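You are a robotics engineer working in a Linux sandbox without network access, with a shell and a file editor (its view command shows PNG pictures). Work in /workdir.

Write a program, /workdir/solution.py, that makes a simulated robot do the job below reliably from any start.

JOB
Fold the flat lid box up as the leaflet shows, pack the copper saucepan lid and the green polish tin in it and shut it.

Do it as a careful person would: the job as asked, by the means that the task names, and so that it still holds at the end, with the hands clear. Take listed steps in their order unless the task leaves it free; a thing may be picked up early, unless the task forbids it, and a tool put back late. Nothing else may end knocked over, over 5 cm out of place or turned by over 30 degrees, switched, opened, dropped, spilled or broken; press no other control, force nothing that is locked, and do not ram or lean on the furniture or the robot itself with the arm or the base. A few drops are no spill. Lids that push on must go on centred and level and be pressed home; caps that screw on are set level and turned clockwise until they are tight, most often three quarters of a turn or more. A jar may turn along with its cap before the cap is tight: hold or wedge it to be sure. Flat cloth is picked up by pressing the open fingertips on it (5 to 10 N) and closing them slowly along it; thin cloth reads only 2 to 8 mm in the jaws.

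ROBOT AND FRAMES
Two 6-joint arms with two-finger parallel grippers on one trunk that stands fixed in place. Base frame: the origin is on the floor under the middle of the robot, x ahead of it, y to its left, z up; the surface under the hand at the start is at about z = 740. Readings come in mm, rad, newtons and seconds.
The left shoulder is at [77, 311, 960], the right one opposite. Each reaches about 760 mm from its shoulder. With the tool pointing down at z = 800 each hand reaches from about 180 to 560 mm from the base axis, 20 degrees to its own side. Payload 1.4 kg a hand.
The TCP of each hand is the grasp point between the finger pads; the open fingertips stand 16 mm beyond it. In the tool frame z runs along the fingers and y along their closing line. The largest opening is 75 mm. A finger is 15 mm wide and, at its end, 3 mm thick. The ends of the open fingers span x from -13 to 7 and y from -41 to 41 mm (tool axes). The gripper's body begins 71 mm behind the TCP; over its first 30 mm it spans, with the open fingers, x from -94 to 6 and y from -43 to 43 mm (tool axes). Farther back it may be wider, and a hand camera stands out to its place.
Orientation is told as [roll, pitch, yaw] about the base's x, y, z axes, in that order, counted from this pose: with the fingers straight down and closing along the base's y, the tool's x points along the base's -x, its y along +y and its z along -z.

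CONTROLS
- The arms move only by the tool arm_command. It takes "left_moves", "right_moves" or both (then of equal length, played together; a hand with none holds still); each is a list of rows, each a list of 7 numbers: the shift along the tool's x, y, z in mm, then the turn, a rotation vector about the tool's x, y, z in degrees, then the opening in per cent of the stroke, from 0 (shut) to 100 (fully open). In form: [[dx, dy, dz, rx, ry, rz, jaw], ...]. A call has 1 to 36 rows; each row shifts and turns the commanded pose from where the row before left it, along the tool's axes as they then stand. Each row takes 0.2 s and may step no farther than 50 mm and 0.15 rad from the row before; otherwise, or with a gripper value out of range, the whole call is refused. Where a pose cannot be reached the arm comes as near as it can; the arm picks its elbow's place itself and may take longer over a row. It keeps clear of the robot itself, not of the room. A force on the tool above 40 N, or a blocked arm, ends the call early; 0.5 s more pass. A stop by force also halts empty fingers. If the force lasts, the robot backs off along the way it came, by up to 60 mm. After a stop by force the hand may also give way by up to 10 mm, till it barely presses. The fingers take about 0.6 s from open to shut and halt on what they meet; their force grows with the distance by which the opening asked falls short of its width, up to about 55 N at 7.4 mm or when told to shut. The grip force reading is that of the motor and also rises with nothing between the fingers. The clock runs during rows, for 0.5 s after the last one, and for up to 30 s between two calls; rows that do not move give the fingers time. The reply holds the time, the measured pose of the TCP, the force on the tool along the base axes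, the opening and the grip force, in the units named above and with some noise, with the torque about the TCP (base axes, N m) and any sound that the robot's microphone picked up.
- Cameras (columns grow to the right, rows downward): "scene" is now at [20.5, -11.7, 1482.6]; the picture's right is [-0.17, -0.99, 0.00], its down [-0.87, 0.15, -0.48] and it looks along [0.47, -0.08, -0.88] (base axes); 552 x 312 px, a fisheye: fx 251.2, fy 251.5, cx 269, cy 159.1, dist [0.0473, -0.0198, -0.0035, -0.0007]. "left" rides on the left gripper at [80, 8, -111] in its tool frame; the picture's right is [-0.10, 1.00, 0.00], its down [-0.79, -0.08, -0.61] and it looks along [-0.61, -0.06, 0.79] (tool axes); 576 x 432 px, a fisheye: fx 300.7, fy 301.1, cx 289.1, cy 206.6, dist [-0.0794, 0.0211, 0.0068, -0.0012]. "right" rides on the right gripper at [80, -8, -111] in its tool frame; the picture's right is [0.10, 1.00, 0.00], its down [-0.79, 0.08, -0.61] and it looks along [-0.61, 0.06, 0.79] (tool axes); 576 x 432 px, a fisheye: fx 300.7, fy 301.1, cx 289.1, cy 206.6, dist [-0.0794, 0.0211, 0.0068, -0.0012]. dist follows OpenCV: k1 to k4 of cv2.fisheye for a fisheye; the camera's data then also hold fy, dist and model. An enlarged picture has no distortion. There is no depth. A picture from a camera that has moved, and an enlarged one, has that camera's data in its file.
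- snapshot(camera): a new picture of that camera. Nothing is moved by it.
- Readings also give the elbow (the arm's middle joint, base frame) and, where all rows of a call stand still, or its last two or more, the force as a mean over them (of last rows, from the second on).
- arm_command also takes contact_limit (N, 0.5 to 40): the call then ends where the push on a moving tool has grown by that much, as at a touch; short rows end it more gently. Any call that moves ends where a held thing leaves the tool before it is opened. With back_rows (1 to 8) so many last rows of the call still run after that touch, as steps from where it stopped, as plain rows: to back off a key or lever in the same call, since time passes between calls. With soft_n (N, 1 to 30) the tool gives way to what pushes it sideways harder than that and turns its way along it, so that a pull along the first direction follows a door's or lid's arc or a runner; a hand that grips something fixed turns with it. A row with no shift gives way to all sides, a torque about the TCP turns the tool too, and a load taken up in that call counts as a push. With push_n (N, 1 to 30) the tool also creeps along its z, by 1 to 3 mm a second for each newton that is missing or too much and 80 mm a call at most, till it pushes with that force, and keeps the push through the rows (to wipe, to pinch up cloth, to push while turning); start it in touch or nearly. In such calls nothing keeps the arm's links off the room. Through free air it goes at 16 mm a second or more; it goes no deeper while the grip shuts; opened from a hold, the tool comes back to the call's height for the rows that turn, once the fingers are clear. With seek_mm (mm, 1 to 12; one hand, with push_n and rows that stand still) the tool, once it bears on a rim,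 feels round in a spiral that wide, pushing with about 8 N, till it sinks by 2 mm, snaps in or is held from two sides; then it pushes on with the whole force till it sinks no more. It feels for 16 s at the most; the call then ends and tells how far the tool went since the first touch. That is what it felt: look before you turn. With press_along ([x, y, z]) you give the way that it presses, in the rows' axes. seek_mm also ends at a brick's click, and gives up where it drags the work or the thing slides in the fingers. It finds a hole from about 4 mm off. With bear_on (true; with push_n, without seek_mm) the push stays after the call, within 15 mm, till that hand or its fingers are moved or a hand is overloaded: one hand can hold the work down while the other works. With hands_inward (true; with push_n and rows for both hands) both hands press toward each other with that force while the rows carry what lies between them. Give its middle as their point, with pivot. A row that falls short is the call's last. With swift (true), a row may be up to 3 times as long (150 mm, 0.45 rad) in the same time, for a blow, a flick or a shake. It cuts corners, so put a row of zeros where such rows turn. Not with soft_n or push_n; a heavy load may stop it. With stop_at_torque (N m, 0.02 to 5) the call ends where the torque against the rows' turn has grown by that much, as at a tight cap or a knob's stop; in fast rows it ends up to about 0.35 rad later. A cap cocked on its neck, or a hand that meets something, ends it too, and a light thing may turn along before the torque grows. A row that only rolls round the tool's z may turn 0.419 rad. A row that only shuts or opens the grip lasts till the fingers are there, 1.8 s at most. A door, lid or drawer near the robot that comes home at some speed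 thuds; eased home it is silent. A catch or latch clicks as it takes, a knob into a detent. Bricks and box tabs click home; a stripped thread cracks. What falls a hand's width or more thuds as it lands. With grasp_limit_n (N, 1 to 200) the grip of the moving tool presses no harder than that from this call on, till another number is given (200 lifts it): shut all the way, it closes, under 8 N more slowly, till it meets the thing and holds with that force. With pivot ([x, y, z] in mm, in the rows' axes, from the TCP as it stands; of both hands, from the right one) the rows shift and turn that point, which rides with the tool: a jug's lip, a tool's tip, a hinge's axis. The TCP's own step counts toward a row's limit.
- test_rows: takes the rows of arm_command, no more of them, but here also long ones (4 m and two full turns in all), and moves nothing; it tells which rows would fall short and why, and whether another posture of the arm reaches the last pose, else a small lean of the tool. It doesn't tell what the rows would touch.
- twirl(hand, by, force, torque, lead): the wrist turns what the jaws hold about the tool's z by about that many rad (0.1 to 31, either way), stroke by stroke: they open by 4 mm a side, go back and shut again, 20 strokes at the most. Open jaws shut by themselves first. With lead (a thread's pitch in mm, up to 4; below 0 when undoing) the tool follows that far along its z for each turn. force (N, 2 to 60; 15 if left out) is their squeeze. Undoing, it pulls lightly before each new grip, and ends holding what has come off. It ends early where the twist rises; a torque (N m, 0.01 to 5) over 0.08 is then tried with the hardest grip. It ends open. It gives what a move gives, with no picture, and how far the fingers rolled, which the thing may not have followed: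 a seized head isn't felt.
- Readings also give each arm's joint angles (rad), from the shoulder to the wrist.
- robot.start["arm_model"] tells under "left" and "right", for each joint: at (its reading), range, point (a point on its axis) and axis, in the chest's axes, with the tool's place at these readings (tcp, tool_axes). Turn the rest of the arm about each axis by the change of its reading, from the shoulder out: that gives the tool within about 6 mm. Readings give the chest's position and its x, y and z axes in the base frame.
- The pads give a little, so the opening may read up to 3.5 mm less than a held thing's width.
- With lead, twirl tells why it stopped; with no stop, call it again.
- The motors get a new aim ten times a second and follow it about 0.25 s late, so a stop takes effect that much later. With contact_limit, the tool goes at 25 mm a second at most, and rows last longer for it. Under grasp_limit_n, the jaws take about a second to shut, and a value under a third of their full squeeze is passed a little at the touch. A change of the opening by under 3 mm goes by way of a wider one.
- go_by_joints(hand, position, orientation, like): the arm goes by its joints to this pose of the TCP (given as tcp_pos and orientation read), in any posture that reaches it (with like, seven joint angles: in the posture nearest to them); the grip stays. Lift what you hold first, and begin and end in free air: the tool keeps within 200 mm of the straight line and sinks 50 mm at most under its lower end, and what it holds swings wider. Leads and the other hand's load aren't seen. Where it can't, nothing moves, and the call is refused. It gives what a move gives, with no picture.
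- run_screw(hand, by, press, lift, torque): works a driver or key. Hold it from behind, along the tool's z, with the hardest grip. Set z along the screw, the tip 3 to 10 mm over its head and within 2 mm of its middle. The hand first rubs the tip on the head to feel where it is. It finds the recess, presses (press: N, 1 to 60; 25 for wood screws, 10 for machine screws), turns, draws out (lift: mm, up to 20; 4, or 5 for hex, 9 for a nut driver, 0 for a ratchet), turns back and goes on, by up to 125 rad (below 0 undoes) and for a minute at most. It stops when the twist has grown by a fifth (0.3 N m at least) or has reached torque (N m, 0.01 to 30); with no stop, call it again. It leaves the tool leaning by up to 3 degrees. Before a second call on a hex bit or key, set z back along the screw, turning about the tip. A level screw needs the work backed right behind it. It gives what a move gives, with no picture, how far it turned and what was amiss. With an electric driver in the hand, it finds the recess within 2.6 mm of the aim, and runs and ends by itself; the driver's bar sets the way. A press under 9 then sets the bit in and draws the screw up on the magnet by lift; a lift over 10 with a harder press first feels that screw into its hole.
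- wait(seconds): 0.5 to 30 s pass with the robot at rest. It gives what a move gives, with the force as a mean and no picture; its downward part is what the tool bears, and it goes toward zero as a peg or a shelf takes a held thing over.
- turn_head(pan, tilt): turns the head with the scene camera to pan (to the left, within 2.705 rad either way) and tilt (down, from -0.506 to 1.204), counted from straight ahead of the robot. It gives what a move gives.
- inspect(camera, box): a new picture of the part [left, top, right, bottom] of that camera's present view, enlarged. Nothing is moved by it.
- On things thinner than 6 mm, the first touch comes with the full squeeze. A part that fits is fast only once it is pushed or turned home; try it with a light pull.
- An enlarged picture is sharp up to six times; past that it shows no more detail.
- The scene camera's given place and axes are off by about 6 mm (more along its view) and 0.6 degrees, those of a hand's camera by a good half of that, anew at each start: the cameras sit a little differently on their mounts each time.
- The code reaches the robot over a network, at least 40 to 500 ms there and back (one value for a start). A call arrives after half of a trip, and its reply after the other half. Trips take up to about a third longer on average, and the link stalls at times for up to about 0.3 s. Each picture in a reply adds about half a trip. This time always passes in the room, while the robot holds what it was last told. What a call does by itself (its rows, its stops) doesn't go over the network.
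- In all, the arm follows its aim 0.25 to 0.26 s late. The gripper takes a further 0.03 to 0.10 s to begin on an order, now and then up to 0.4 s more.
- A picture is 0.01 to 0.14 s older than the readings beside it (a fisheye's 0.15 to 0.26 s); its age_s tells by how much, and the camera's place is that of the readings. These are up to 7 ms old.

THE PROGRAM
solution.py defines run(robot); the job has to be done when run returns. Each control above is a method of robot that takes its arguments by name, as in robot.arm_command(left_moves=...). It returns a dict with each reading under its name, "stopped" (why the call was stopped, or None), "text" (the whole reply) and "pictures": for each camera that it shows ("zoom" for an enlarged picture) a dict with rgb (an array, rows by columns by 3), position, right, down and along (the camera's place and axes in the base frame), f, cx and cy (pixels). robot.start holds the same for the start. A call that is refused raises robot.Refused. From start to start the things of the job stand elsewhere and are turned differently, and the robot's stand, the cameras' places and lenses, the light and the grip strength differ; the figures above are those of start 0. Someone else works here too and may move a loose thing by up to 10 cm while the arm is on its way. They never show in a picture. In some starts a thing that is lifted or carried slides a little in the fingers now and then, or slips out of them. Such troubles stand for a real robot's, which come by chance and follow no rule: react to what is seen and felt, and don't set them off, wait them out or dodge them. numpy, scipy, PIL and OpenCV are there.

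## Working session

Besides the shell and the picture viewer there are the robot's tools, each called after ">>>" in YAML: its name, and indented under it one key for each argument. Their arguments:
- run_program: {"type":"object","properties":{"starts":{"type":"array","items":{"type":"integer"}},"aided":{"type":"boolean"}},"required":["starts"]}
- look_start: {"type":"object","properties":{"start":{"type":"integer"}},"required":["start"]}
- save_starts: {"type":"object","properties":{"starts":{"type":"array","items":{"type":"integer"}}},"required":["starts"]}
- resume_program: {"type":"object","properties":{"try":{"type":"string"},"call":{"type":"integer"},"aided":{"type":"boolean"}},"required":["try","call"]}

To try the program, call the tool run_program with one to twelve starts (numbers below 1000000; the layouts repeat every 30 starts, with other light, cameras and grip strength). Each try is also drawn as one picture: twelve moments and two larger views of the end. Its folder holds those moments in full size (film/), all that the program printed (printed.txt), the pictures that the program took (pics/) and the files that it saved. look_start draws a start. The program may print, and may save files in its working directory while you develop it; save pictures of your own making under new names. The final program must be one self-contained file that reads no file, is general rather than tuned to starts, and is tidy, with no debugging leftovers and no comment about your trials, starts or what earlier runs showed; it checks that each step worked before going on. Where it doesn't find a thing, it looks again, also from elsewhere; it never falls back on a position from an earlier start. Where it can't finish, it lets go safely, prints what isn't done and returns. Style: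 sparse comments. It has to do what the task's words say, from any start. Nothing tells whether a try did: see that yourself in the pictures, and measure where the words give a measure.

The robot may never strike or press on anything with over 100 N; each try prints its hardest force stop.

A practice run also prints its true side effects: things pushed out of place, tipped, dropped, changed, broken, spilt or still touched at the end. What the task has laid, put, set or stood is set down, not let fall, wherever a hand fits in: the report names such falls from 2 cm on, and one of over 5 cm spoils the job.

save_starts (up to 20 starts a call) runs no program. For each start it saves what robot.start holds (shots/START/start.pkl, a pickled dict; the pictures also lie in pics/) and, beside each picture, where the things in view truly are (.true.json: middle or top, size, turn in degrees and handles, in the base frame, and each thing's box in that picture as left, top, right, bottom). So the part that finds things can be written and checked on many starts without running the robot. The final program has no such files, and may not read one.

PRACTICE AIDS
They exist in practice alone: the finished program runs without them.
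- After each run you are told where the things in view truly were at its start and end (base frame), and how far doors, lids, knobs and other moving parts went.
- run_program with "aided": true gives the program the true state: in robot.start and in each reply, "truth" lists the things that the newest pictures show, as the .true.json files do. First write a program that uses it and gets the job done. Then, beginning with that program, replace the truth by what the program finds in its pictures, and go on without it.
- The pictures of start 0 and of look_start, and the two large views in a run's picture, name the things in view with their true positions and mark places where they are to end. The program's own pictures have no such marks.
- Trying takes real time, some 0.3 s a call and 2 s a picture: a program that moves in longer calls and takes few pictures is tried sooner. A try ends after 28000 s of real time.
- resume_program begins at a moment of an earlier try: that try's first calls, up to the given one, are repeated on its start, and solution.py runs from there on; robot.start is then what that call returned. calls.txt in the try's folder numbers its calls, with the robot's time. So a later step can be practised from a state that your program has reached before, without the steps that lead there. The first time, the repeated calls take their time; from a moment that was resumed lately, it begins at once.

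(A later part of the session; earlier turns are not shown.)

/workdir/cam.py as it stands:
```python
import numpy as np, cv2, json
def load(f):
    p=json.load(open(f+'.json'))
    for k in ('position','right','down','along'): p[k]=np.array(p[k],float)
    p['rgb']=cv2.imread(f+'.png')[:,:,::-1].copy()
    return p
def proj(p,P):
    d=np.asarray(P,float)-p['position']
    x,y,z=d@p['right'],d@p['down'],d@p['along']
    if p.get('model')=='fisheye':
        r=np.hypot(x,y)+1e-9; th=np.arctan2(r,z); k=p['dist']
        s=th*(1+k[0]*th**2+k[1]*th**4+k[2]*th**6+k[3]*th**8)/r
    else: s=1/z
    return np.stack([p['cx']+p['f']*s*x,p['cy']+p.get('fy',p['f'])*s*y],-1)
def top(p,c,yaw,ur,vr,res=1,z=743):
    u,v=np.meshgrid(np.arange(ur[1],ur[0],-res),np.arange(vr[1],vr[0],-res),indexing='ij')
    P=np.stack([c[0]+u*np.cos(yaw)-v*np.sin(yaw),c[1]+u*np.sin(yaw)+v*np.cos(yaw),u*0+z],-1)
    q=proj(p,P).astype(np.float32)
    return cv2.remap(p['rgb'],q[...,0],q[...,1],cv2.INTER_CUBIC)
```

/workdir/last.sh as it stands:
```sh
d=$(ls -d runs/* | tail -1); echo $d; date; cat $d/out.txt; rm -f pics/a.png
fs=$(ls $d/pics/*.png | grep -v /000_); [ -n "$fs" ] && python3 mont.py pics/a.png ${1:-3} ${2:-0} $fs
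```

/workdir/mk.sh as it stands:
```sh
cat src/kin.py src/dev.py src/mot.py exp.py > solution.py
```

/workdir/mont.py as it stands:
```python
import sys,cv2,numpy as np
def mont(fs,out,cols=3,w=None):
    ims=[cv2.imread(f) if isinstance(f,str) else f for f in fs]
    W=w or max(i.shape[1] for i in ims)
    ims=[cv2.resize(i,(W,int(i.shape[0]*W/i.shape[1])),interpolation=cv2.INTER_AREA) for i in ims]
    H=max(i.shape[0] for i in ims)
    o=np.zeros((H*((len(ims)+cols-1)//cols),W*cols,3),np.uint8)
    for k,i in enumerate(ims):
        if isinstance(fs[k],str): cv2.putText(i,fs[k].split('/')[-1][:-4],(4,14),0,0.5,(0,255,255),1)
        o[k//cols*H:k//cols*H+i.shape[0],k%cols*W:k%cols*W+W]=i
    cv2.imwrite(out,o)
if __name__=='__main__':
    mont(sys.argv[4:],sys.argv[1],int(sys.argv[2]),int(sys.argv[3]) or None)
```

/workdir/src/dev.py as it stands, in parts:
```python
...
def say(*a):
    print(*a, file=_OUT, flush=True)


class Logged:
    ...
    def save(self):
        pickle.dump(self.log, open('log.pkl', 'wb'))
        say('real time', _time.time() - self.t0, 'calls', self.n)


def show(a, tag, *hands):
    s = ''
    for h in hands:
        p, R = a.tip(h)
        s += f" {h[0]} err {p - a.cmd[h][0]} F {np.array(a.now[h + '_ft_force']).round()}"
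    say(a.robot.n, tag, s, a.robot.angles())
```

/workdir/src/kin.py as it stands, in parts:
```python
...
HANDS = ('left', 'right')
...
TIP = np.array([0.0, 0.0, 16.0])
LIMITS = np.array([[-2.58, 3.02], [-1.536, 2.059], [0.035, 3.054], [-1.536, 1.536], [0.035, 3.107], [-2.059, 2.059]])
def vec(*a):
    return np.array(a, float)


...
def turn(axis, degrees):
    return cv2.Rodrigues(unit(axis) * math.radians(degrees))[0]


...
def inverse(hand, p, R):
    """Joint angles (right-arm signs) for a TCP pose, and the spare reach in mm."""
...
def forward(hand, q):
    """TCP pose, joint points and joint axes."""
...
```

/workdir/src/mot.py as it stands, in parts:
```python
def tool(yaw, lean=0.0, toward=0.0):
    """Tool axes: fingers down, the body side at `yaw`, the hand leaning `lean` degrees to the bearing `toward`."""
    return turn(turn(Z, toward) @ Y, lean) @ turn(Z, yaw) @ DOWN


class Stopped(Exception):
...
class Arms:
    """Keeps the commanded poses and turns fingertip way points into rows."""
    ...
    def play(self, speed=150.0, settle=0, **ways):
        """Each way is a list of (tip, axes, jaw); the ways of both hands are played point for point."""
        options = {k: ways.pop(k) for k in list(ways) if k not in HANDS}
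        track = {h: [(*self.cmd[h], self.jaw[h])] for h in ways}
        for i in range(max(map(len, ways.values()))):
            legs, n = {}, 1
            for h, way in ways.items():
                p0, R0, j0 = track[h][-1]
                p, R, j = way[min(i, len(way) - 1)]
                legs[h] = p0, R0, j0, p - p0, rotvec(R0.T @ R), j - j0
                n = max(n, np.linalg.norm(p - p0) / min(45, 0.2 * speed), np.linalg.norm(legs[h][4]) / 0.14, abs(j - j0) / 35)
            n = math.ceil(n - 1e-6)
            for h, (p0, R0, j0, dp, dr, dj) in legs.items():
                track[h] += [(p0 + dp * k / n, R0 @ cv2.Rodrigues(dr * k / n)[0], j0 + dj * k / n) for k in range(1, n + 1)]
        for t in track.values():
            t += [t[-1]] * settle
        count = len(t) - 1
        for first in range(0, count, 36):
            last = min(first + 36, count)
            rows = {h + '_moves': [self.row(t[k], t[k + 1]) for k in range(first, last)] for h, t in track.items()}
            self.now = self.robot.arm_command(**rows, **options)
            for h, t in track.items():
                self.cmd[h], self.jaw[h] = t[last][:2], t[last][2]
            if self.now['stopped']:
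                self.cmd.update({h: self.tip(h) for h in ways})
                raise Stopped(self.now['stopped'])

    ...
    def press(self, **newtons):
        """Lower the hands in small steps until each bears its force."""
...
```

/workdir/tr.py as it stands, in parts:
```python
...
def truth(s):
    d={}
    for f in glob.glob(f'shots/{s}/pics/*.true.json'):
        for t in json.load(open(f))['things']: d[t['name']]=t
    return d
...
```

View /workdir/pics/a.png

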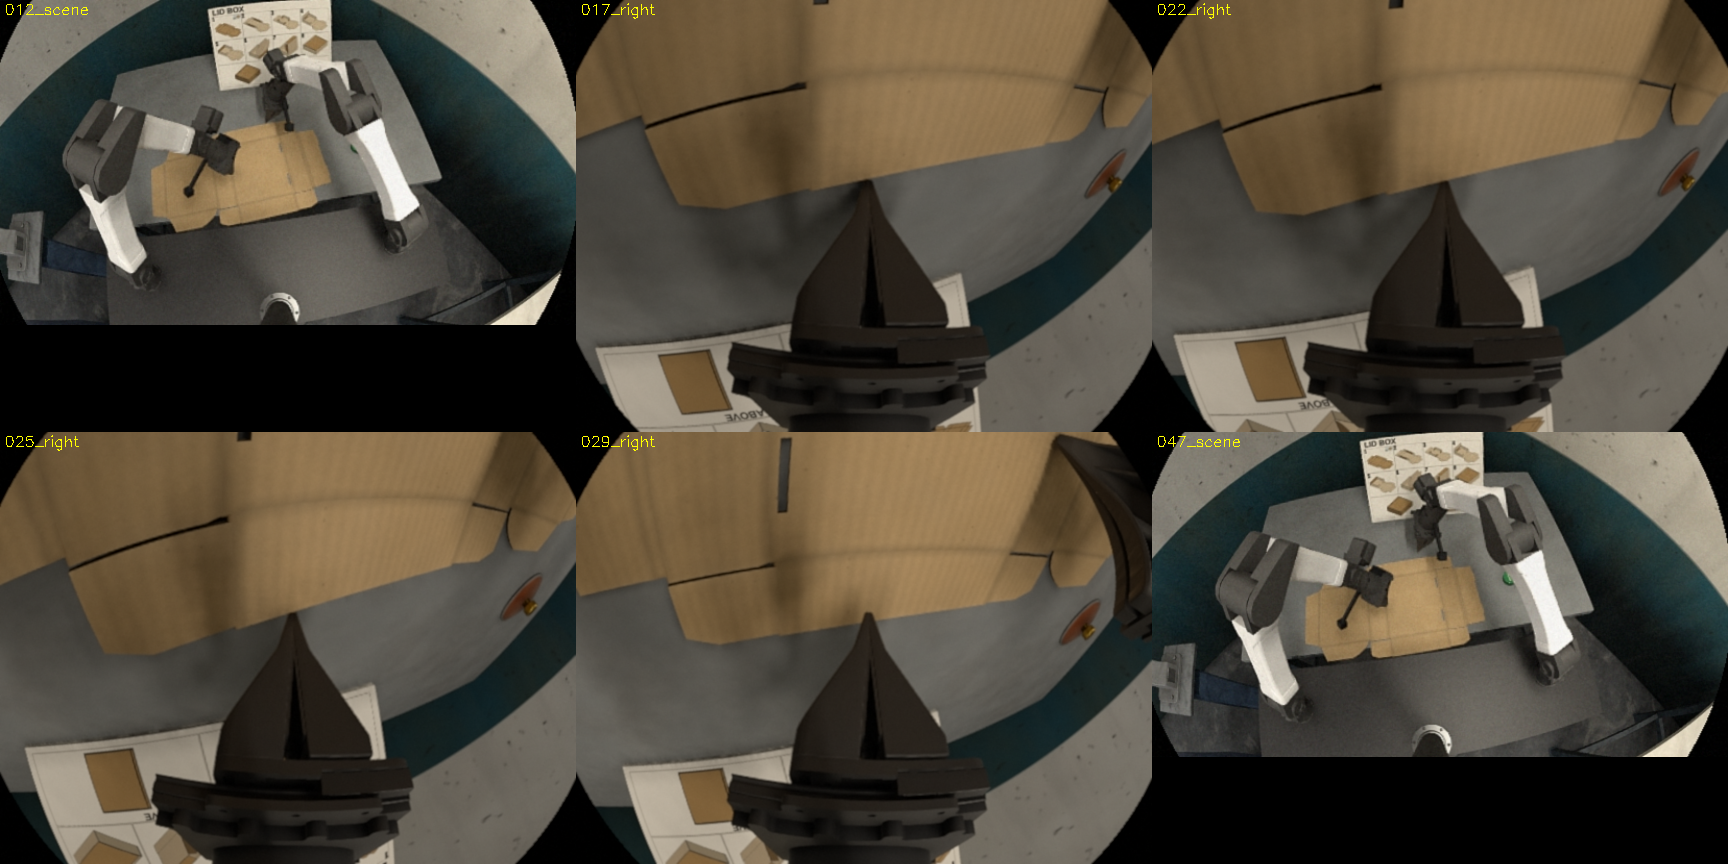

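```bash
cd /workdir; cat >> src/kin.py <<'E'


def hand_balls(hand, jaw):
    """Spheres (x, y, z, radius) round the gripper and its camera, in tool axes."""
    balls = []
    for s in (-1, 1):
        for z in (13, 6, -3, -14, -27, -42, -57):
            r = 1.5 + 0.14 * (16 - z)
            back = -7 - 0.55 * (16 - z) - 0.0055 * (16 - z) ** 2
            balls += [(x, s * (0.375 * jaw + r), z, r) for x in np.linspace(back + r, 7 - r, 5)]
    balls += [(x, y, -76, 13) for x in (-83, -57, -31, -5) for y in (-32, -11, 11, 32)]
    balls += [(-44, 0, z, 31) for z in (-105, -130, -166)] + [(-82, 0, -100, 16)]
    balls += [(x, 0, -120, 7) for x in (-5, 10, 25, 40, 55, 70)]
    balls += [(88, 8 if hand == 'left' else -8, -121, 20)]
    return np.array(balls, float)


def arm_balls(hand, tip, R, jaw):
    p = tip - R @ TIP
    _, _, pts, axes = forward(hand, inverse(hand, p, R)[0])
    own = hand_balls(hand, jaw)
    own[:, :3] = own[:, :3] @ R.T + p
    rest = [(*(pts[4] + 55 * axes[4]), 36), (*(pts[3] + 45 * axes[4]), 38), (*pts[3], 45)]
    rest += [(*(pts[2] + t * (pts[3] - pts[2])), 48) for t in np.linspace(0, 0.85, 7)]
    rest += [(*(pts[1] + t * (pts[2] - pts[1])), 42) for t in np.linspace(0, 0.85, 7)]
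    return np.vstack([own, rest])


def gap(a, b):
    return (np.linalg.norm(a[:, None, :3] - b[None, :, :3], axis=2) - a[:, None, 3] - b[None, :, 3]).min()
E
cat > plan.py <<'E'
exec(open('src/kin.py').read()); exec(open('src/mot.py').read())
np.set_printoptions(precision=0,suppress=True,linewidth=200)
def check(c,yaw,L=None,R=None,tag=''):
    Rb=turn(Z,yaw); c=vec(*c,740); s=tag; B={}
    for h,w in (('left',L),('right',R)):
        if w is None: continue
        tip=c+Rb@vec(*w[:3]); S=Rb@w[3]; j=w[4] if len(w)>4 else 0
        q,sp=inverse(h,tip-S@TIP,S); B[h]=arm_balls(h,tip,S,j)
        m=np.minimum(q-LIMITS[:,0],LIMITS[:,1]-q)
        s+=f' {h[0]} q{np.degrees(q)} lim{np.degrees(m.min()):.0f} spare{sp:.0f} low{(B[h][70:,2]-B[h][70:,3]).min()-740:.0f} minx{(B[h][:100,0]-B[h][:100,3]).min():.0f}'
    if len(B)==2: s+=f" gap{gap(B['left'],B['right']):.0f}"
    print(s)
E
python3 -c "
from plan import *
for RL in (tool(-70,30,130),tool(-110,30,130),tool(-130,35,130)):
 for RR in (tool(30,5,-150),tool(45,15,-90),tool(0,30,-90)):
  for t in ((165,-20,0),(75,-20,25)):
    check((333,-13),-8,(20,20,3,RL),(*t,RR))
"
```

```text
 l q[-45.  33. 121.  -4.  96.  31.] lim54 spare210 low62 minx222 r q[29. 72. 42. 61. 91.  7.] lim27 spare16 low79 minx384 gap52
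 l q[-45.  33. 121.  -4.  96.  31.] lim54 spare210 low62 minx222 r q[36. 50. 79. 46. 91. 14.] lim42 spare81 low104 minx295 gap-6
 l q[-45.  33. 121.  -4.  96.  31.] lim54 spare210 low62 minx222 r q[ 26.  66.  55.  51.  78. -10.] lim37 spare33 low71 minx404 gap84
 l q[-45.  33. 121.  -4.  96.  31.] lim54 spare210 low62 minx222 r q[32. 45. 87. 37. 79. -4.] lim51 spare103 low96 minx314 gap-3
 l q[-45.  33. 121.  -4.  96.  31.] lim54 spare210 low62 minx222 r q[18. 60. 73. 33. 63. 29.] lim55 spare67 low51 minx376 gap67
 l q[-45.  33. 121.  -4.  96.  31.] lim54 spare210 low62 minx222 r q[ 23.  42. 103.  19.  65.  35.] lim63 spare148 low76 minx287 gap27
 l q[-49.  32. 127.  -9.  95.  68.] lim48 spare232 low57 minx197 r q[29. 72. 42. 61. 91.  7.] lim27 spare16 low79 minx384 gap76
 l q[-49.  32. 127.  -9.  95.  68.] lim48 spare232 low57 minx197 r q[36. 50. 79. 46. 91. 14.] lim42 spare81 low104 minx295 gap28
 l q[-49.  32. 127.  -9.  95.  68.] lim48 spare232 low57 minx197 r q[ 26.  66.  55.  51.  78. -10.] lim37 spare33 low71 minx404 gap117
 l q[-49.  32. 127.  -9.  95.  68.] lim48 spare232 low57 minx197 r q[32. 45. 87. 37. 79. -4.] lim51 spare103 low96 minx314 gap36
 l q[-49.  32. 127.  -9.  95.  68.] lim48 spare232 low57 minx197 r q[18. 60. 73. 33. 63. 29.] lim55 spare67 low51 minx376 gap81
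 l q[-49.  32. 127.  -9.  95.  68.] lim48 spare232 low57 minx197 r q[ 23.  42. 103.  19.  65.  35.] lim63 spare148 low76 minx287 gap39
 l q[-49.  32. 136. -22.  95.  88.] lim30 spare265 low48 minx177 r q[29. 72. 42. 61. 91.  7.] lim27 spare16 low79 minx384 gap107
 l q[-49.  32. 136. -22.  95.  88.] lim30 spare265 low48 minx177 r q[36. 50. 79. 46. 91. 14.] lim42 spare81 low104 minx295 gap40
 l q[-49.  32. 136. -22.  95.  88.] lim30 spare265 low48 minx177 r q[ 26.  66.  55.  51.  78. -10.] lim37 spare33 low71 minx404 gap128
 l q[-49.  32. 136. -22.  95.  88.] lim30 spare265 low48 minx177 r q[32. 45. 87. 37. 79. -4.] lim51 spare103 low96 minx314 gap56
 l q[-49.  32. 136. -22.  95.  88.] lim30 spare265 low48 minx177 r q[18. 60. 73. 33. 63. 29.] lim55 spare67 low51 minx376 gap113
 l q[-49.  32. 136. -22.  95.  88.] lim30 spare265 low48 minx177 r q[ 23.  42. 103.  19.  65.  35.] lim63 spare148 low76 minx287 gap59
```

```bash
cd /workdir; cat > exp.py <<'E'


def run(robot):
    robot = Logged(robot)
    a = Arms(robot)
    b = robot.truth['flat lid box']
    Rb = turn(Z, b['yaw']); c = vec(*b['centre'][:2], 740)
    def W(u, v, w, R, j=0): return (c + Rb @ vec(u, v, w), Rb @ R, j)
    RL = tool(-110, 30, 130)
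    RR = tool(45, 15, -90)
    V = -20
    try:
        a.play(left=[W(20, 20, 100, RL)], right=[W(169, V, 100, RR)])
        a.play(left=[W(20, 20, 17, RL)], right=[W(169, V, 13, RR)])
        a.press(left=18, right=5); z0=a.cmd['right'][0][2]-740; say(a.cmd['left'][0], z0)
        robot.snapshot(camera='scene')
        show(a, 'down', *HANDS)
        a.play(40, right=[W(152, V, z0+1, RR)]); show(a, 'push', 'right')
        robot.snapshot(camera='right')
        def arc(th, r): return W(106 + r * math.cos(math.radians(th)), V, z0 + 1 + r * math.sin(math.radians(th)), RR)
        for th, r in ((10, 46), (20, 46), (30, 46), (45, 46), (60, 44), (75, 42), (90, 40)):
            a.play(40, right=[arc(th, r)]); show(a, th, 'right')
            if th in (45,): robot.snapshot(camera='right')
        robot.snapshot(camera='right')
        for th in (105, 120, 135, 150):
            a.play(80, right=[W(155, V, 36, RR)], settle=2); show(a, 'free', 'right')
            a.play(80, right=[W(110, V, 36, RR), arc(th, 40)]); show(a, th, 'right')
        a.play(80, right=[W(110, V, 40, RR), W(150, V, 40, RR)], settle=2); show(a, 'free', 'right')
        for i in range(3):
            a.now = robot.wait(seconds=4); show(a, 'wait')
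        robot.snapshot(camera='scene'); show(a, 'end')
    finally:
        robot.save()
E
sh mk.sh
```

```text
(no output)
```

>>> run_program:
  starts: [1]
  aided: true

```text
start 1: the program ran to its end; ended at 63 s after 38 calls; force stops 0; side effects: lid box is still touched; picture: runs/008_start1/film.png
truly, at the start (base frame, mm): flat lid box middle [333.0, -13.0, 741.0], turned -8.0 degrees; copper saucepan lid middle [421.0, 488.0, 755.0], turned -132.0 degrees; flat lid box inside top [333.0, -11.0, 743.0], turned -8.0 degrees; green polish tin middle [524.0, -278.0, 749.0], turned 120.0 degrees; flat lid box front wall middle [317.0, -126.0, 741.0], turned to -0.0 degrees (shut 90.0, open 0.0); flat lid box wall top middle [313.0, -157.0, 741.0], turned to -0.0 degrees (shut 90.0, open 0.0); flat lid box inner wall middle [309.0, -187.0, 741.0], turned to -0.0 degrees (shut 90.0, open 0.0); flat lid box left front ear middle [190.0, -107.0, 741.0], turned to -0.0 degrees (shut 90.0, open 0.0); flat lid box right front ear middle [445.0, -142.0, 741.0], turned to -0.0 degrees (shut 90.0, open 0.0); flat lid box left side middle [205.0, 5.0, 741.0], turned to 0.0 degrees (shut 90.0, open 0.0); flat lid box right side middle [461.0, -31.0, 741.0], turned to 0.0 degrees (shut 90.0, open 0.0); flat lid box back wall middle [349.0, 100.0, 741.0], turned to -0.0 degrees (shut 90.0, open 0.0); flat lid box left back ear middle [221.0, 116.0, 741.0], turned to 0.0 degrees (shut 90.0, open 0.0); flat lid box right back ear middle [476.0, 81.0, 741.0], turned to 0.0 degrees (shut 90.0, open 0.0); flat lid box lid flap middle [378.0, 312.0, 741.0], turned to 0.0 degrees (shut 90.0, open 0.0); flat lid box lid middle [364.0, 208.0, 741.0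], turned to 0.0 degrees (shut 90.0, open 0.0)
truly, at the end (base frame, mm): flat lid box middle [343.0, -20.0, 741.0], turned -8.0 degrees; copper saucepan lid middle [421.0, 488.0, 755.0], turned -132.0 degrees; flat lid box inside top [343.0, -19.0, 743.0], turned -8.0 degrees; green polish tin middle [524.0, -278.0, 749.0], turned 120.0 degrees; flat lid box right side middle [471.0, -38.0, 742.0], turned to 0.7 degrees (shut 90.0, open 0.0); flat lid box back wall middle [359.0, 93.0, 741.0], turned to 0.0 degrees (shut 90.0, open 0.0); flat lid box right front ear middle [455.0, -150.0, 742.0], turned to -0.0 degrees (shut 90.0, open 0.0); flat lid box front wall middle [327.0, -134.0, 741.0], turned to -0.0 degrees (shut 90.0, open 0.0); flat lid box right back ear middle [486.0, 73.0, 742.0], turned to 0.0 degrees (shut 90.0, open 0.0); flat lid box left side middle [215.0, -3.0, 742.0], turned to 0.0 degrees (shut 90.0, open 0.0); flat lid box left back ear middle [230.0, 109.0, 742.0], turned to 0.1 degrees (shut 90.0, open 0.0); flat lid box wall top middle [323.0, -164.0, 742.0], turned to -0.0 degrees (shut 90.0, open 0.0); flat lid box left front ear middle [200.0, -114.0, 742.0], turned to -0.0 degrees (shut 90.0, open 0.0); flat lid box inner wall middle [319.0, -194.0, 742.0], turned to -0.0 degrees (shut 90.0, open 0.0); flat lid box lid middle [373.0, 201.0, 742.0], turned to -0.0 degrees (shut 90.0, open 0.0); leaflet middle [689.0, 19.0, 873.0], turned -81.0 degrees
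truly, parts that move: flat lid box front wall turns from 90 (shut) to 0 (open) degrees: -0 at the start, -0 to -0 on the way, -0 at the end; flat lid box wall top turns from 90 (shut) to 0 (open) degrees: -0 at the start, -0 to -0 on the way, -0 at the end; flat lid box inner wall turns from 90 (shut) to 0 (open) degrees: -0 at the start, -0 to -0 on the way, -0 at the end; flat lid box left front ear turns from 90 (shut) to 0 (open) degrees: -0 at the start, -0 to -0 on the way, -0 at the end; flat lid box right front ear turns from 90 (shut) to 0 (open) degrees: -0 at the start, -0 to -0 on the way, -0 at the end; flat lid box left side turns from 90 (shut) to 0 (open) degrees: 0 at the start, 0 to 0 on the way, 0 at the end; flat lid box right side turns from 90 (shut) to 0 (open) degrees: 0 at the start, 0 to 2.8 on the way, 0.7 at the end; flat lid box back wall turns from 90 (shut) to 0 (open) degrees: -0 at the start, -0 to 0.1 on the way, 0 at the end
```

```bash
cd /workdir; sh last.sh 3 450
```

```text
runs/008_start1
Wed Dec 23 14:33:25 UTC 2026
[355.6   4.  728.4] -1.7333333333333485
14 down  l err [ 6.2 -3.6  8.8] F [-8.  5. 21.] r err [-0.2 -1.3  3.2] F [-0. -1.  5.] [339.0, -18.0, 741.0] y-8.0 t0 
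15 push  r err [14.2 -1.1  2.8] F [9. 1. 4.] [339.0, -18.0, 741.0] y-8.0 t0 
17 10  r err [14.2 -1.3 -1.4] F [11.  3. -3.] [339.0, -18.0, 741.0] y-8.0 t0 S+=3
18 20  r err [ 2.1 -2.1 -2.7] F [ 6.  2. -1.] [341.0, -20.0, 741.0] y-8.0 t0 S+=1
19 30  r err [-0.3 -1.9 -2.7] F [ 8.  3. -3.] [341.0, -20.0, 741.0] y-8.0 t0 S+=1
20 45  r err [-0.3 -1.5 -2.4] F [ 1.  0. -3.] [342.0, -20.0, 741.0] y-8.0 t0 S+=1
22 60  r err [-0.3 -1.4 -1.9] F [ 7.  3. -0.] [342.0, -20.0, 741.0] y-8.0 t0 S+=1
23 75  r err [-0.  -2.2 -1.8] F [ 9.  5. -2.] [342.0, -20.0, 741.0] y-8.0 t0 S+=1
24 90  r err [-0.3  0.1 -3.2] F [ 8.  4. -2.] [342.0, -20.0, 741.0] y-8.0 t0 S+=1
26 free  r err [0.9 0.7 0.2] F [-2. -0.  1.] [342.0, -20.0, 741.0] y-8.0 t0 S+=1
27 105  r err [-1.6  1.1 -3.1] F [ 7.  3. -1.] [342.0, -20.0, 741.0] y-8.0 t0 S+=1
28 free  r err [ 3.   0.4 -1.2] F [-8. -3.  1.] [342.0, -20.0, 741.0] y-8.0 t0 S+=1
29 120  r err [-0.7  0.2 -1.8] F [ 8.  4. -2.] [342.0, -20.0, 741.0] y-8.0 t0 S+=1
30 free  r err [ 0.2 -0.4  0.2] F [-8. -3.  1.] [342.0, -20.0, 741.0] y-8.0 t0 S+=1
31 135  r err [-1.5 -1.3 -2.5] F [ 6.  2. -2.] [342.0, -20.0, 741.0] y-8.0 t0 S+=1
32 free  r err [ 0.1 -0.6  1.4] F [-7. -3.  0.] [342.0, -20.0, 741.0] y-8.0 t0 S+=1
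33 150  r err [-2.2 -0.1 -2.2] F [ 7.  4. -3.] [342.0, -20.0, 741.0] y-8.0 t0 S+=1
34 free  r err [0.6 0.3 0.3] F [-7. -3.  1.] [343.0, -20.0, 741.0] y-8.0 t0 S+=1
35 wait  [343.0, -20.0, 741.0] y-8.0 t0 S+=1
36 wait  [343.0, -20.0, 741.0] y-8.0 t0 S+=1
37 wait  [343.0, -20.0, 741.0] y-8.0 t0 S+=1
38 end  [343.0, -20.0, 741.0] y-8.0 t0 S+=1
real time 58.79528260231018 calls 38
```

View /workdir/pics/a.png

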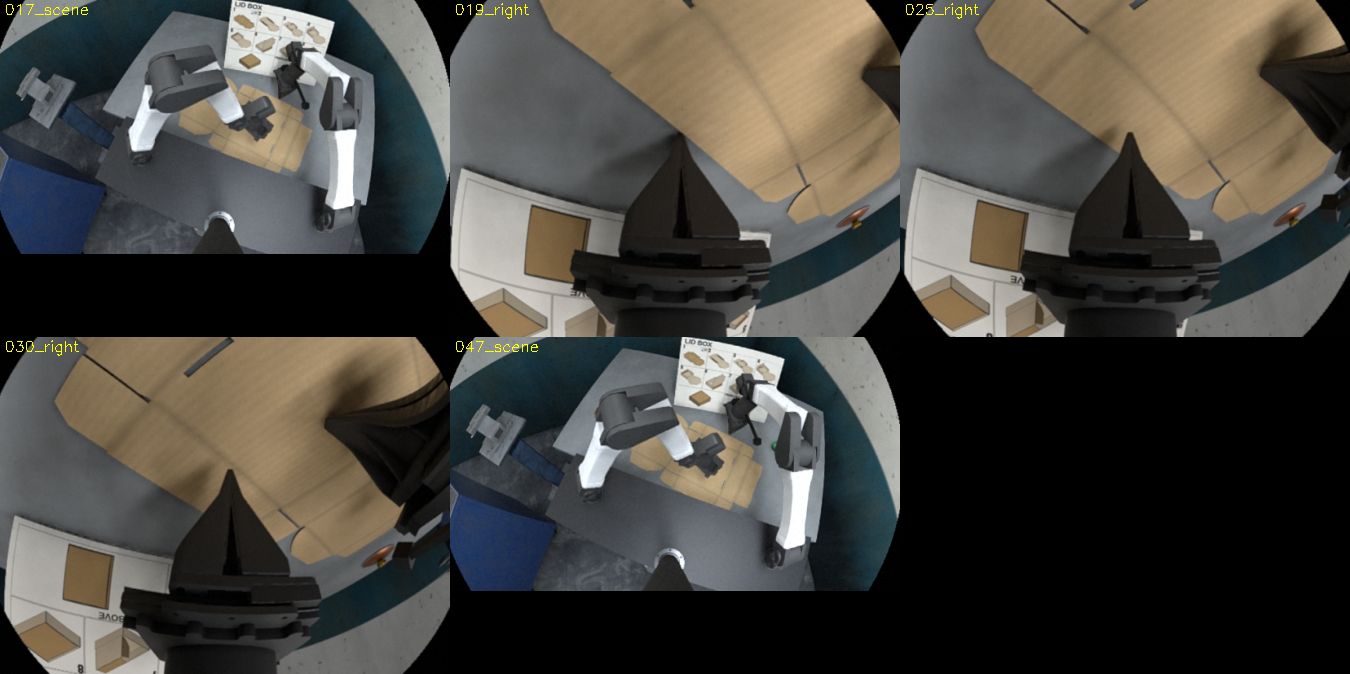

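```bash
cd /workdir; cat > exp.py <<'E'


def run(robot):
    robot = Logged(robot)
    a = Arms(robot)
    def frame():
        b = robot.truth['flat lid box']
        return turn(Z, b['yaw']), vec(*b['centre'][:2], 740)
    Rb, c = frame()
    def W(u, v, w, R, j=0): return (c + Rb @ vec(u, v, w), Rb @ R, j)
    try:
        RL, RR = tool(-20), tool(20)
        a.play(left=[W(-40, 220, 100, RL)], right=[W(-40, -60, 100, RR)])
        a.play(left=[W(-40, 220, 13, RL)], right=[W(-40, -60, 13, RR)])
        a.press(left=7, right=7); zl, zr = [a.cmd[h][0][2] - 740 for h in HANDS]
        show(a, 'down', *HANDS)
        Rb, c = np.eye(3), vec(410, 0, 740)
        a.play(50, left=[W(-40, 220, zl, RL)], right=[W(-40, -60, zr, RR)])
        show(a, 'dragged', *HANDS)
        a.play(left=[W(-40, 220, 100, RL)], right=[W(-40, -60, 100, RR)])
        RL = tool(-30, 20, 100); RR = tool(100, 50, -150); V = -30
        a.play(left=[W(-10, 20, 100, RL), W(-10, 20, 15, RL)], right=[W(-175, V, 100, RR), W(-175, V, -15, RR)])
        a.press(left=15)
        robot.snapshot(camera='scene')
        show(a, 'down', *HANDS)
        robot.snapshot(camera='right')
        def arc(th, r, R=RR): return W(-103 - r * math.cos(math.radians(th)), V, r * math.sin(math.radians(th)), R)
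        a.play(40, right=[arc(-20, 47)]); show(a, 'under', 'right')
        for th in (10, 20, 30, 45, 60):
            a.play(60, right=[arc(t, 44) for t in range(0, th + 1, 5)], settle=2); show(a, th, 'right')
            a.play(100, right=[arc(t, 44) for t in (th / 2, 8, -5)]); show(a, 'free', 'right')
        robot.snapshot(camera='right')
        for th in (90, 105, 120, 135, 150):
            a.play(80, right=[arc(t, 42) for t in range(15, th + 1, 15)]); show(a, th, 'right')
            a.play(80, right=[arc(t, 42) for t in range(th, 14, -30)], settle=2); show(a, 'free', 'right')
        for i in range(3):
            a.now = robot.wait(seconds=4); show(a, 'wait')
        robot.snapshot(camera='scene'); show(a, 'end')
    finally:
        robot.save()
E
sh mk.sh
```

```text
(no output)
```

>>> run_program:
  starts: [25]
  aided: true

```text
start 25: the program ran to its end; ended at 98 s after 61 calls; force stops 0; side effects: none; picture: runs/009_start25/film.png
truly, at the start (base frame, mm): flat lid box middle [478.0, -24.0, 741.0], turned 7.0 degrees; copper saucepan lid middle [453.0, 441.0, 755.0], turned 28.0 degrees; flat lid box inside top [478.0, -23.0, 743.0], turned 7.0 degrees; green polish tin middle [624.0, -309.0, 749.0], turned 98.0 degrees; flat lid box left lid wing middle [332.0, 185.0, 741.0], turned to 0.0 degrees (shut 90.0, open 0.0); flat lid box lid middle [449.0, 197.0, 741.0], turned to 0.0 degrees (shut 90.0, open 0.0); flat lid box left back ear middle [336.0, 71.0, 741.0], turned to 0.0 degrees (shut 90.0, open 0.0); flat lid box lid flap middle [436.0, 301.0, 741.0], turned to 0.0 degrees (shut 90.0, open 0.0); flat lid box back wall middle [463.0, 89.0, 741.0], turned to -0.0 degrees (shut 90.0, open 0.0); flat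 lid box right lid wing middle [566.0, 216.0, 741.0], turned to 0.0 degrees (shut 90.0, open 0.0); flat lid box left side middle [350.0, -41.0, 741.0], turned to 0.0 degrees (shut 90.0, open 0.0); flat lid box right back ear middle [592.0, 104.0, 741.0], turned to 0.0 degrees (shut 90.0, open 0.0); flat lid box right side middle [606.0, -8.0, 741.0], turned to 0.0 degrees (shut 90.0, open 0.0); flat lid box inner wall middle [501.0, -198.0, 741.0], turned to -0.0 degrees (shut 90.0, open 0.0); flat lid box left front ear middle [365.0, -153.0, 741.0], turned to -0.0 degrees (shut 90.0, open 0.0); flat lid box front wall middle [493.0, -138.0, 741.0], turned to -0.0 degrees (shut 90.0, open 0.0)
truly, at the end (base frame, mm): flat lid box middle [442.0, -15.0, 742.0], turned 3.0 degrees; copper saucepan lid middle [453.0, 441.0, 755.0], turned 28.0 degrees; flat lid box inside top [442.0, -13.0, 743.0], turned 3.0 degrees; green polish tin middle [624.0, -309.0, 749.0], turned 98.0 degrees; flat lid box back wall middle [436.0, 99.0, 742.0], turned to -0.0 degrees (shut 90.0, open 0.0); flat lid box left side middle [313.0, -21.0, 742.0], turned to 0.0 degrees (shut 90.0, open 0.0); flat lid box left back ear middle [307.0, 91.0, 742.0], turned to 0.0 degrees (shut 90.0, open 0.0); flat lid box left front ear middle [319.0, -134.0, 742.0], turned to 0.0 degrees (shut 90.0, open 0.0); flat lid box front wall middle [447.0, -129.0, 742.0], turned to 0.0 degrees (shut 90.0, open 0.0); flat lid box right side middle [571.0, -8.0, 742.0], turned to 0.0 degrees (shut 90.0, open 0.0); flat lid box right back ear middle [565.0, 104.0, 742.0], turned to 0.3 degrees (shut 90.0, open 0.0); flat lid box lid middle [431.0, 208.0, 741.0], turned to 0.0 degrees (shut 90.0, open 0.0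); flat lid box wall top middle [449.0, -160.0, 742.0], turned to -0.0 degrees (shut 90.0, open 0.0); flat lid box left lid wing middle [312.0, 206.0, 742.0], turned to 0.1 degrees (shut 90.0, open 0.0); flat lid box inner wall middle [451.0, -190.0, 742.0], turned to -0.0 degrees (shut 90.0, open 0.0); flat lid box right front ear middle [576.0, -121.0, 742.0], turned to 0.0 degrees (shut 90.0, open 0.0)
truly, parts that move: flat lid box left lid wing turns from 90 (shut) to 0 (open) degrees: 0 at the start, 0 to 0.1 on the way, 0.1 at the end; flat lid box lid turns from 90 (shut) to 0 (open) degrees: 0 at the start, 0 to 0 on the way, 0 at the end; flat lid box left back ear turns from 90 (shut) to 0 (open) degrees: 0 at the start, 0 to 0 on the way, 0 at the end; flat lid box lid flap turns from 90 (shut) to 0 (open) degrees: 0 at the start, 0 to 0.1 on the way, 0.1 at the end; flat lid box back wall turns from 90 (shut) to 0 (open) degrees: -0 at the start, -0 to -0 on the way, -0 at the end; flat lid box right lid wing turns from 90 (shut) to 0 (open) degrees: 0 at the start, 0 to 0.1 on the way, 0.1 at the end; flat lid box left side turns from 90 (shut) to 0 (open) degrees: 0 at the start, 0 to 0 on the way, 0 at the end; flat lid box right back ear turns from 90 (shut) to 0 (open) degrees: 0 at the start, 0 to 0.3 on the way, 0.3 at the end
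```

```bash
cd /workdir; sh last.sh 4 400
```

```text
runs/009_start25
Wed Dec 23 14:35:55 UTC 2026
10 down  l err [-0.1  0.2  4.4] F [-1. -0.  7.] r err [0.2 0.9 5.5] F [5. 4. 8.] [478.0, -24.0, 741.0] y7.0 t0 
11 dragged  l err [ 21.  -13.8   3.6] F [ 5. -4. 13.] r err [22.  -3.5  6.2] F [ 8.  0. 13.] [445.0, -16.0, 741.0] y3.0 t0 
34 down  l err [ 0.3  1.9 64.6] F [ 0. -1.  2.] r err [ -0.6  -0.2 110.1] F [-1.  0.  1.] [442.0, -15.0, 742.0] y3.0 t0 
36 under  r err [ -0.9  -2.  111. ] F [-2. -2.  2.] [442.0, -15.0, 742.0] y3.0 t0 
37 10  r err [ -0.1  -0.3 110.6] F [-0.  0. -3.] [442.0, -15.0, 742.0] y3.0 t0 
38 free  r err [ -0.5  -1.1 111.6] F [-2. -0.  3.] [442.0, -15.0, 742.0] y3.0 t0 
39 20  r err [ -0.7  -0.4 110.8] F [ 0.  1. -3.] [442.0, -15.0, 742.0] y3.0 t0 
40 free  r err [ -0.7  -0.9 111.8] F [ 0. -0.  2.] [442.0, -15.0, 742.0] y3.0 t0 
41 30  r err [ -0.8   0.  111.2] F [-1.  0. -2.] [442.0, -15.0, 742.0] y3.0 t0 
42 free  r err [ -1.2  -0.3 110.9] F [ 0. -0.  2.] [442.0, -15.0, 742.0] y3.0 t0 
43 45  r err [ -0.2  -0.3 111.3] F [-1.  1. -3.] [442.0, -15.0, 742.0] y3.0 t0 
44 free  r err [ -1.2   0.  111.6] F [ 0. -0.  2.] [442.0, -15.0, 742.0] y3.0 t0 
45 60  r err [ -0.7  -0.6 111.4] F [-2. -1. -2.] [442.0, -15.0, 742.0] y3.0 t0 
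46 free  r err [ -1.5  -1.2 111.4] F [-0. -1.  3.] [442.0, -15.0, 742.0] y3.0 t0 
48 90  r err [ -0.4  -0.7 111. ] F [-1. -5.  0.] [442.0, -15.0, 742.0] y3.0 t0 
49 free  r err [ -1.2  -0.8 110.7] F [1. 0. 3.] [442.0, -15.0, 742.0] y3.0 t0 
50 105  r err [ -1.9  -2.5 110.9] F [-2. -3.  0.] [442.0, -15.0, 742.0] y3.0 t0 
51 free  r err [ -1.5  -1.5 111.3] F [0. 0. 2.] [442.0, -15.0, 742.0] y3.0 t0 
52 120  r err [ -1.6  -2.8 111.2] F [-4. -4.  0.] [442.0, -15.0, 742.0] y3.0 t0 
53 free  r err [ -2.2  -1.3 111.8] F [ 1. -1.  2.] [442.0, -15.0, 742.0] y3.0 t0 
54 135  r err [ -2.2  -2.5 110.8] F [-1. -3.  0.] [442.0, -15.0, 742.0] y3.0 t0 
55 free  r err [ -2.2  -1.2 112.1] F [ 1. -0.  2.] [442.0, -15.0, 742.0] y3.0 t0 
56 150  r err [ -1.4  -1.3 111.5] F [-3. -4.  0.] [442.0, -15.0, 742.0] y3.0 t0 
57 free  r err [ -1.7  -1.  112.3] F [ 1. -0.  2.] [442.0, -15.0, 742.0] y3.0 t0 
58 wait  [442.0, -15.0, 742.0] y3.0 t0 
59 wait  [442.0, -15.0, 742.0] y3.0 t0 
60 wait  [442.0, -15.0, 742.0] y3.0 t0 
61 end  [442.0, -15.0, 742.0] y3.0 t0 
real time 67.18261170387268 calls 61
```

View /workdir/pics/a.png

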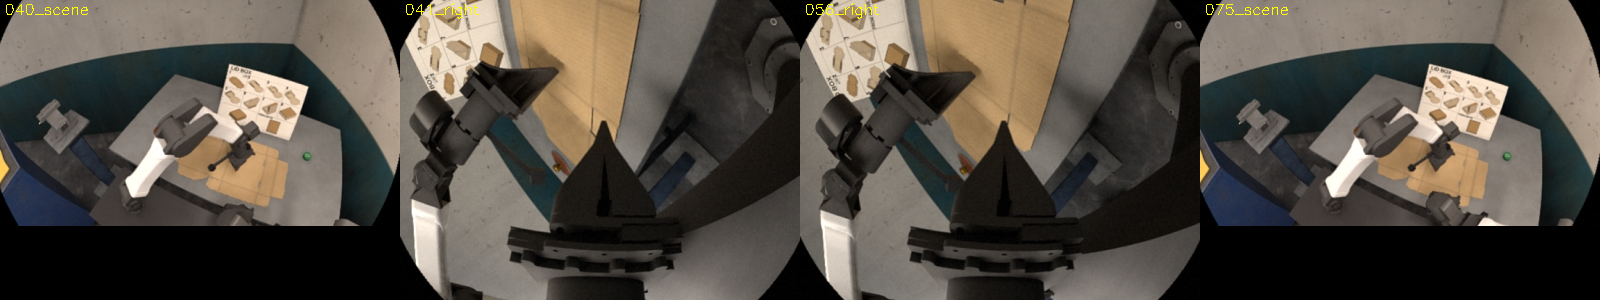

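```bash
cd /workdir; python3 -c "
import pickle
from plan import *
log=pickle.load(open('runs/009_start25/log.pkl','rb'))
for i in (12,):
    print(log[i][0],len(log[i][1]['left_moves'])); print(log[i][2]['text'])
RL = tool(-30, 20, 100); RR = tool(100, 50, -150)
for z in (100,-15): check((410,0),0,(-10,20,100,RL),(-175,-30,z,RR))
from cam import *
# platform edge: triangulate
for s in (1,5,13,22): 
  p=load(f'shots/{s}/pics/000_scene'); print(p['position'])
ims=[]
for z in (880,893,905):
  p=load('shots/15/pics/000_scene'); ims.append(top(p,(0,0),0,(-100,300),(-450,450),2,z)[:,:,::-1])
for s,c in ((13,'left'),(13,'right'),(14,'right')):
  ims.append(cv2.imread(f'shots/{s}/pics/000_{c}.png')[:256])
from mont import mont
mont(ims,'pics/a.png',3,450)
"
```

```text
arm_command 16
time: 19.7
left_tcp_pos: [400.2, 25.6, 835.8]
left_orientation: [-0.262, -0.227, -0.499]
left_ft_force: [-0.3, 1.0, 3.1]
left_moment: [0.07, 0.04, -0.03]
left_opening: 0.0
left_gripper_force: 46.5
left_joint angles: [0.579, 0.675, 0.0, 1.51, 0.709, 1.328, 0.08]
left_elbow: [215.0, 198.9, 1166.1]
right_tcp_pos: [223.4, -35.9, 846.1]
right_orientation: [-0.833, -0.267, 1.861]
right_ft_force: [0.0, -0.2, 3.1]
right_moment: [-0.04, 0.04, 0.0]
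right_opening: 0.0
right_gripper_force: 45.9
right_joint angles: [1.4, 0.091, 0.0, 2.623, -0.22, 2.194, -0.559]
right_elbow: [67.9, -257.1, 1222.9]
right hand out of reach, approached as far as the arm can: row 13 (row 13: the arm would meet the robot's body; short by 24.0 mm and 0.0 rad)
left joints allow a turn about the tool's z of: [2.094, -1.92]
right joints allow a turn about the tool's z of: [0.524, 0.0]
chest position: [0.1, -0.1, 959.9]
chest axes: [[1.0, 0.0, 0.0], [0.0, 1.0, 0.0], [0.0, 0.0, 1.0]]
head pan, tilt: [0.452, 0.838]
 l q[-33.  37.  84.  44. 104.  -5.] lim44 spare95 low166 minx300 r q[ 80.   4. 150. -12. 126. -32.] lim25 spare324 low124 minx49 gap146
 l q[-33.  37.  84.  44. 104.  -5.] lim44 spare95 low166 minx300 r q[ 80.  39. 152. -48. 126. -32.] lim23 spare330 low9 minx49 gap182
[   9.   21. 1475.]
[  12.    6. 1475.]
[  24.   -3. 1485.]
[  17.  -10. 1479.]
```

View /workdir/pics/a.png

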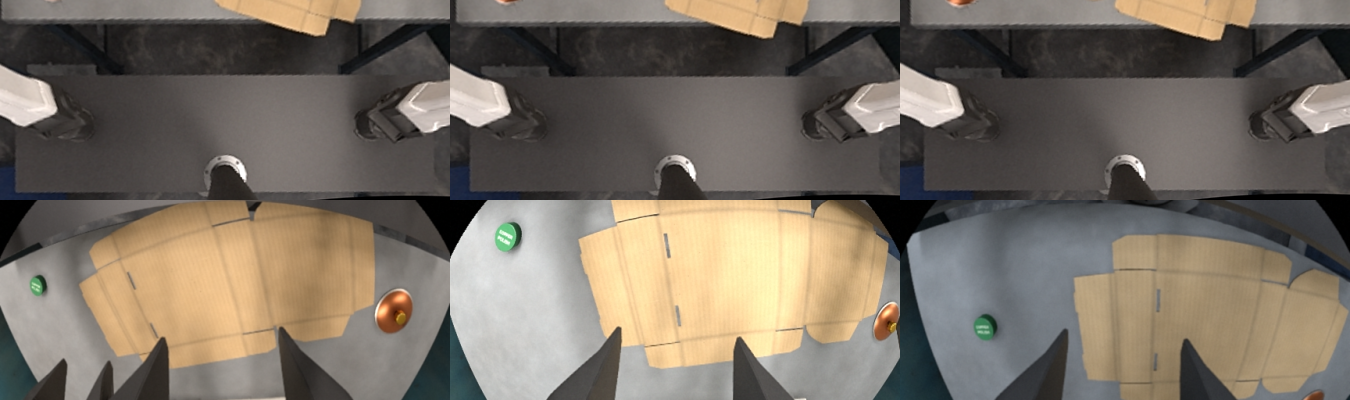

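```bash
cd /workdir; python3 - <<'E'
s=open('src/mot.py').read()
s=s.replace("""            if self.now['stopped']:
                self.cmd.update({h: self.tip(h) for h in ways})
                raise Stopped(self.now['stopped'])""","""            trouble = self.now['stopped'] or next((line for line in self.now['text'].split('\\n') if 'out of reach' in line), None)
            if trouble:
                self.cmd.update({h: self.tip(h) for h in ways})
                raise Stopped(trouble)""")
open('src/mot.py','w').write(s)
E
cat > exp.py <<'E'


def run(robot):
    robot = Logged(robot)
    a = Arms(robot)
    b = robot.truth['flat lid box']
    Rb, c = turn(Z, b['yaw']), vec(*b['centre'][:2], 740)
    park = {'left': (vec(250, 480, 900), tool(0), 0), 'right': (vec(250, -480, 900), tool(0), 0)}
    try:
        a.play(left=[park['left']], right=[park['right']])
        robot.turn_head(pan=0.15, tilt=1.1)
        robot.inspect(camera='scene', box=[160, 50, 380, 270])
        for h, s in (('right', 1), ('left', -1)):
            for u, v, w, yaw, lean, tow in ((0, 0, 120, 0, 0, 0), (100, -40, 40, 80, 20, -100), (-60, -40, 60, 90, 0, 0), (-60, 0, 60, 90, 40, 0), (40, -60, 80, 0, 45, -90), (60, 0, 60, 40, 25, -140),
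                                            (-20, -120, 60, -50, 0, 0), (0, -60, 60, 90, 30, 90), (60, 0, 80, 100, 45, -170), (0, 0, 120, 0, 0, 0)):
                try:
                    a.play(**{h: [(c + Rb @ vec(u, s * v + (60 if s < 0 else 0), w), tool(s * yaw, lean, s * tow), 0)]}, settle=1)
                except Stopped as e:
                    say(e)
                robot.snapshot(camera=h)
            a.play(**{h: [park[h]]})
    finally:
        robot.save()
E
sh mk.sh
```

```text
(no output)
```

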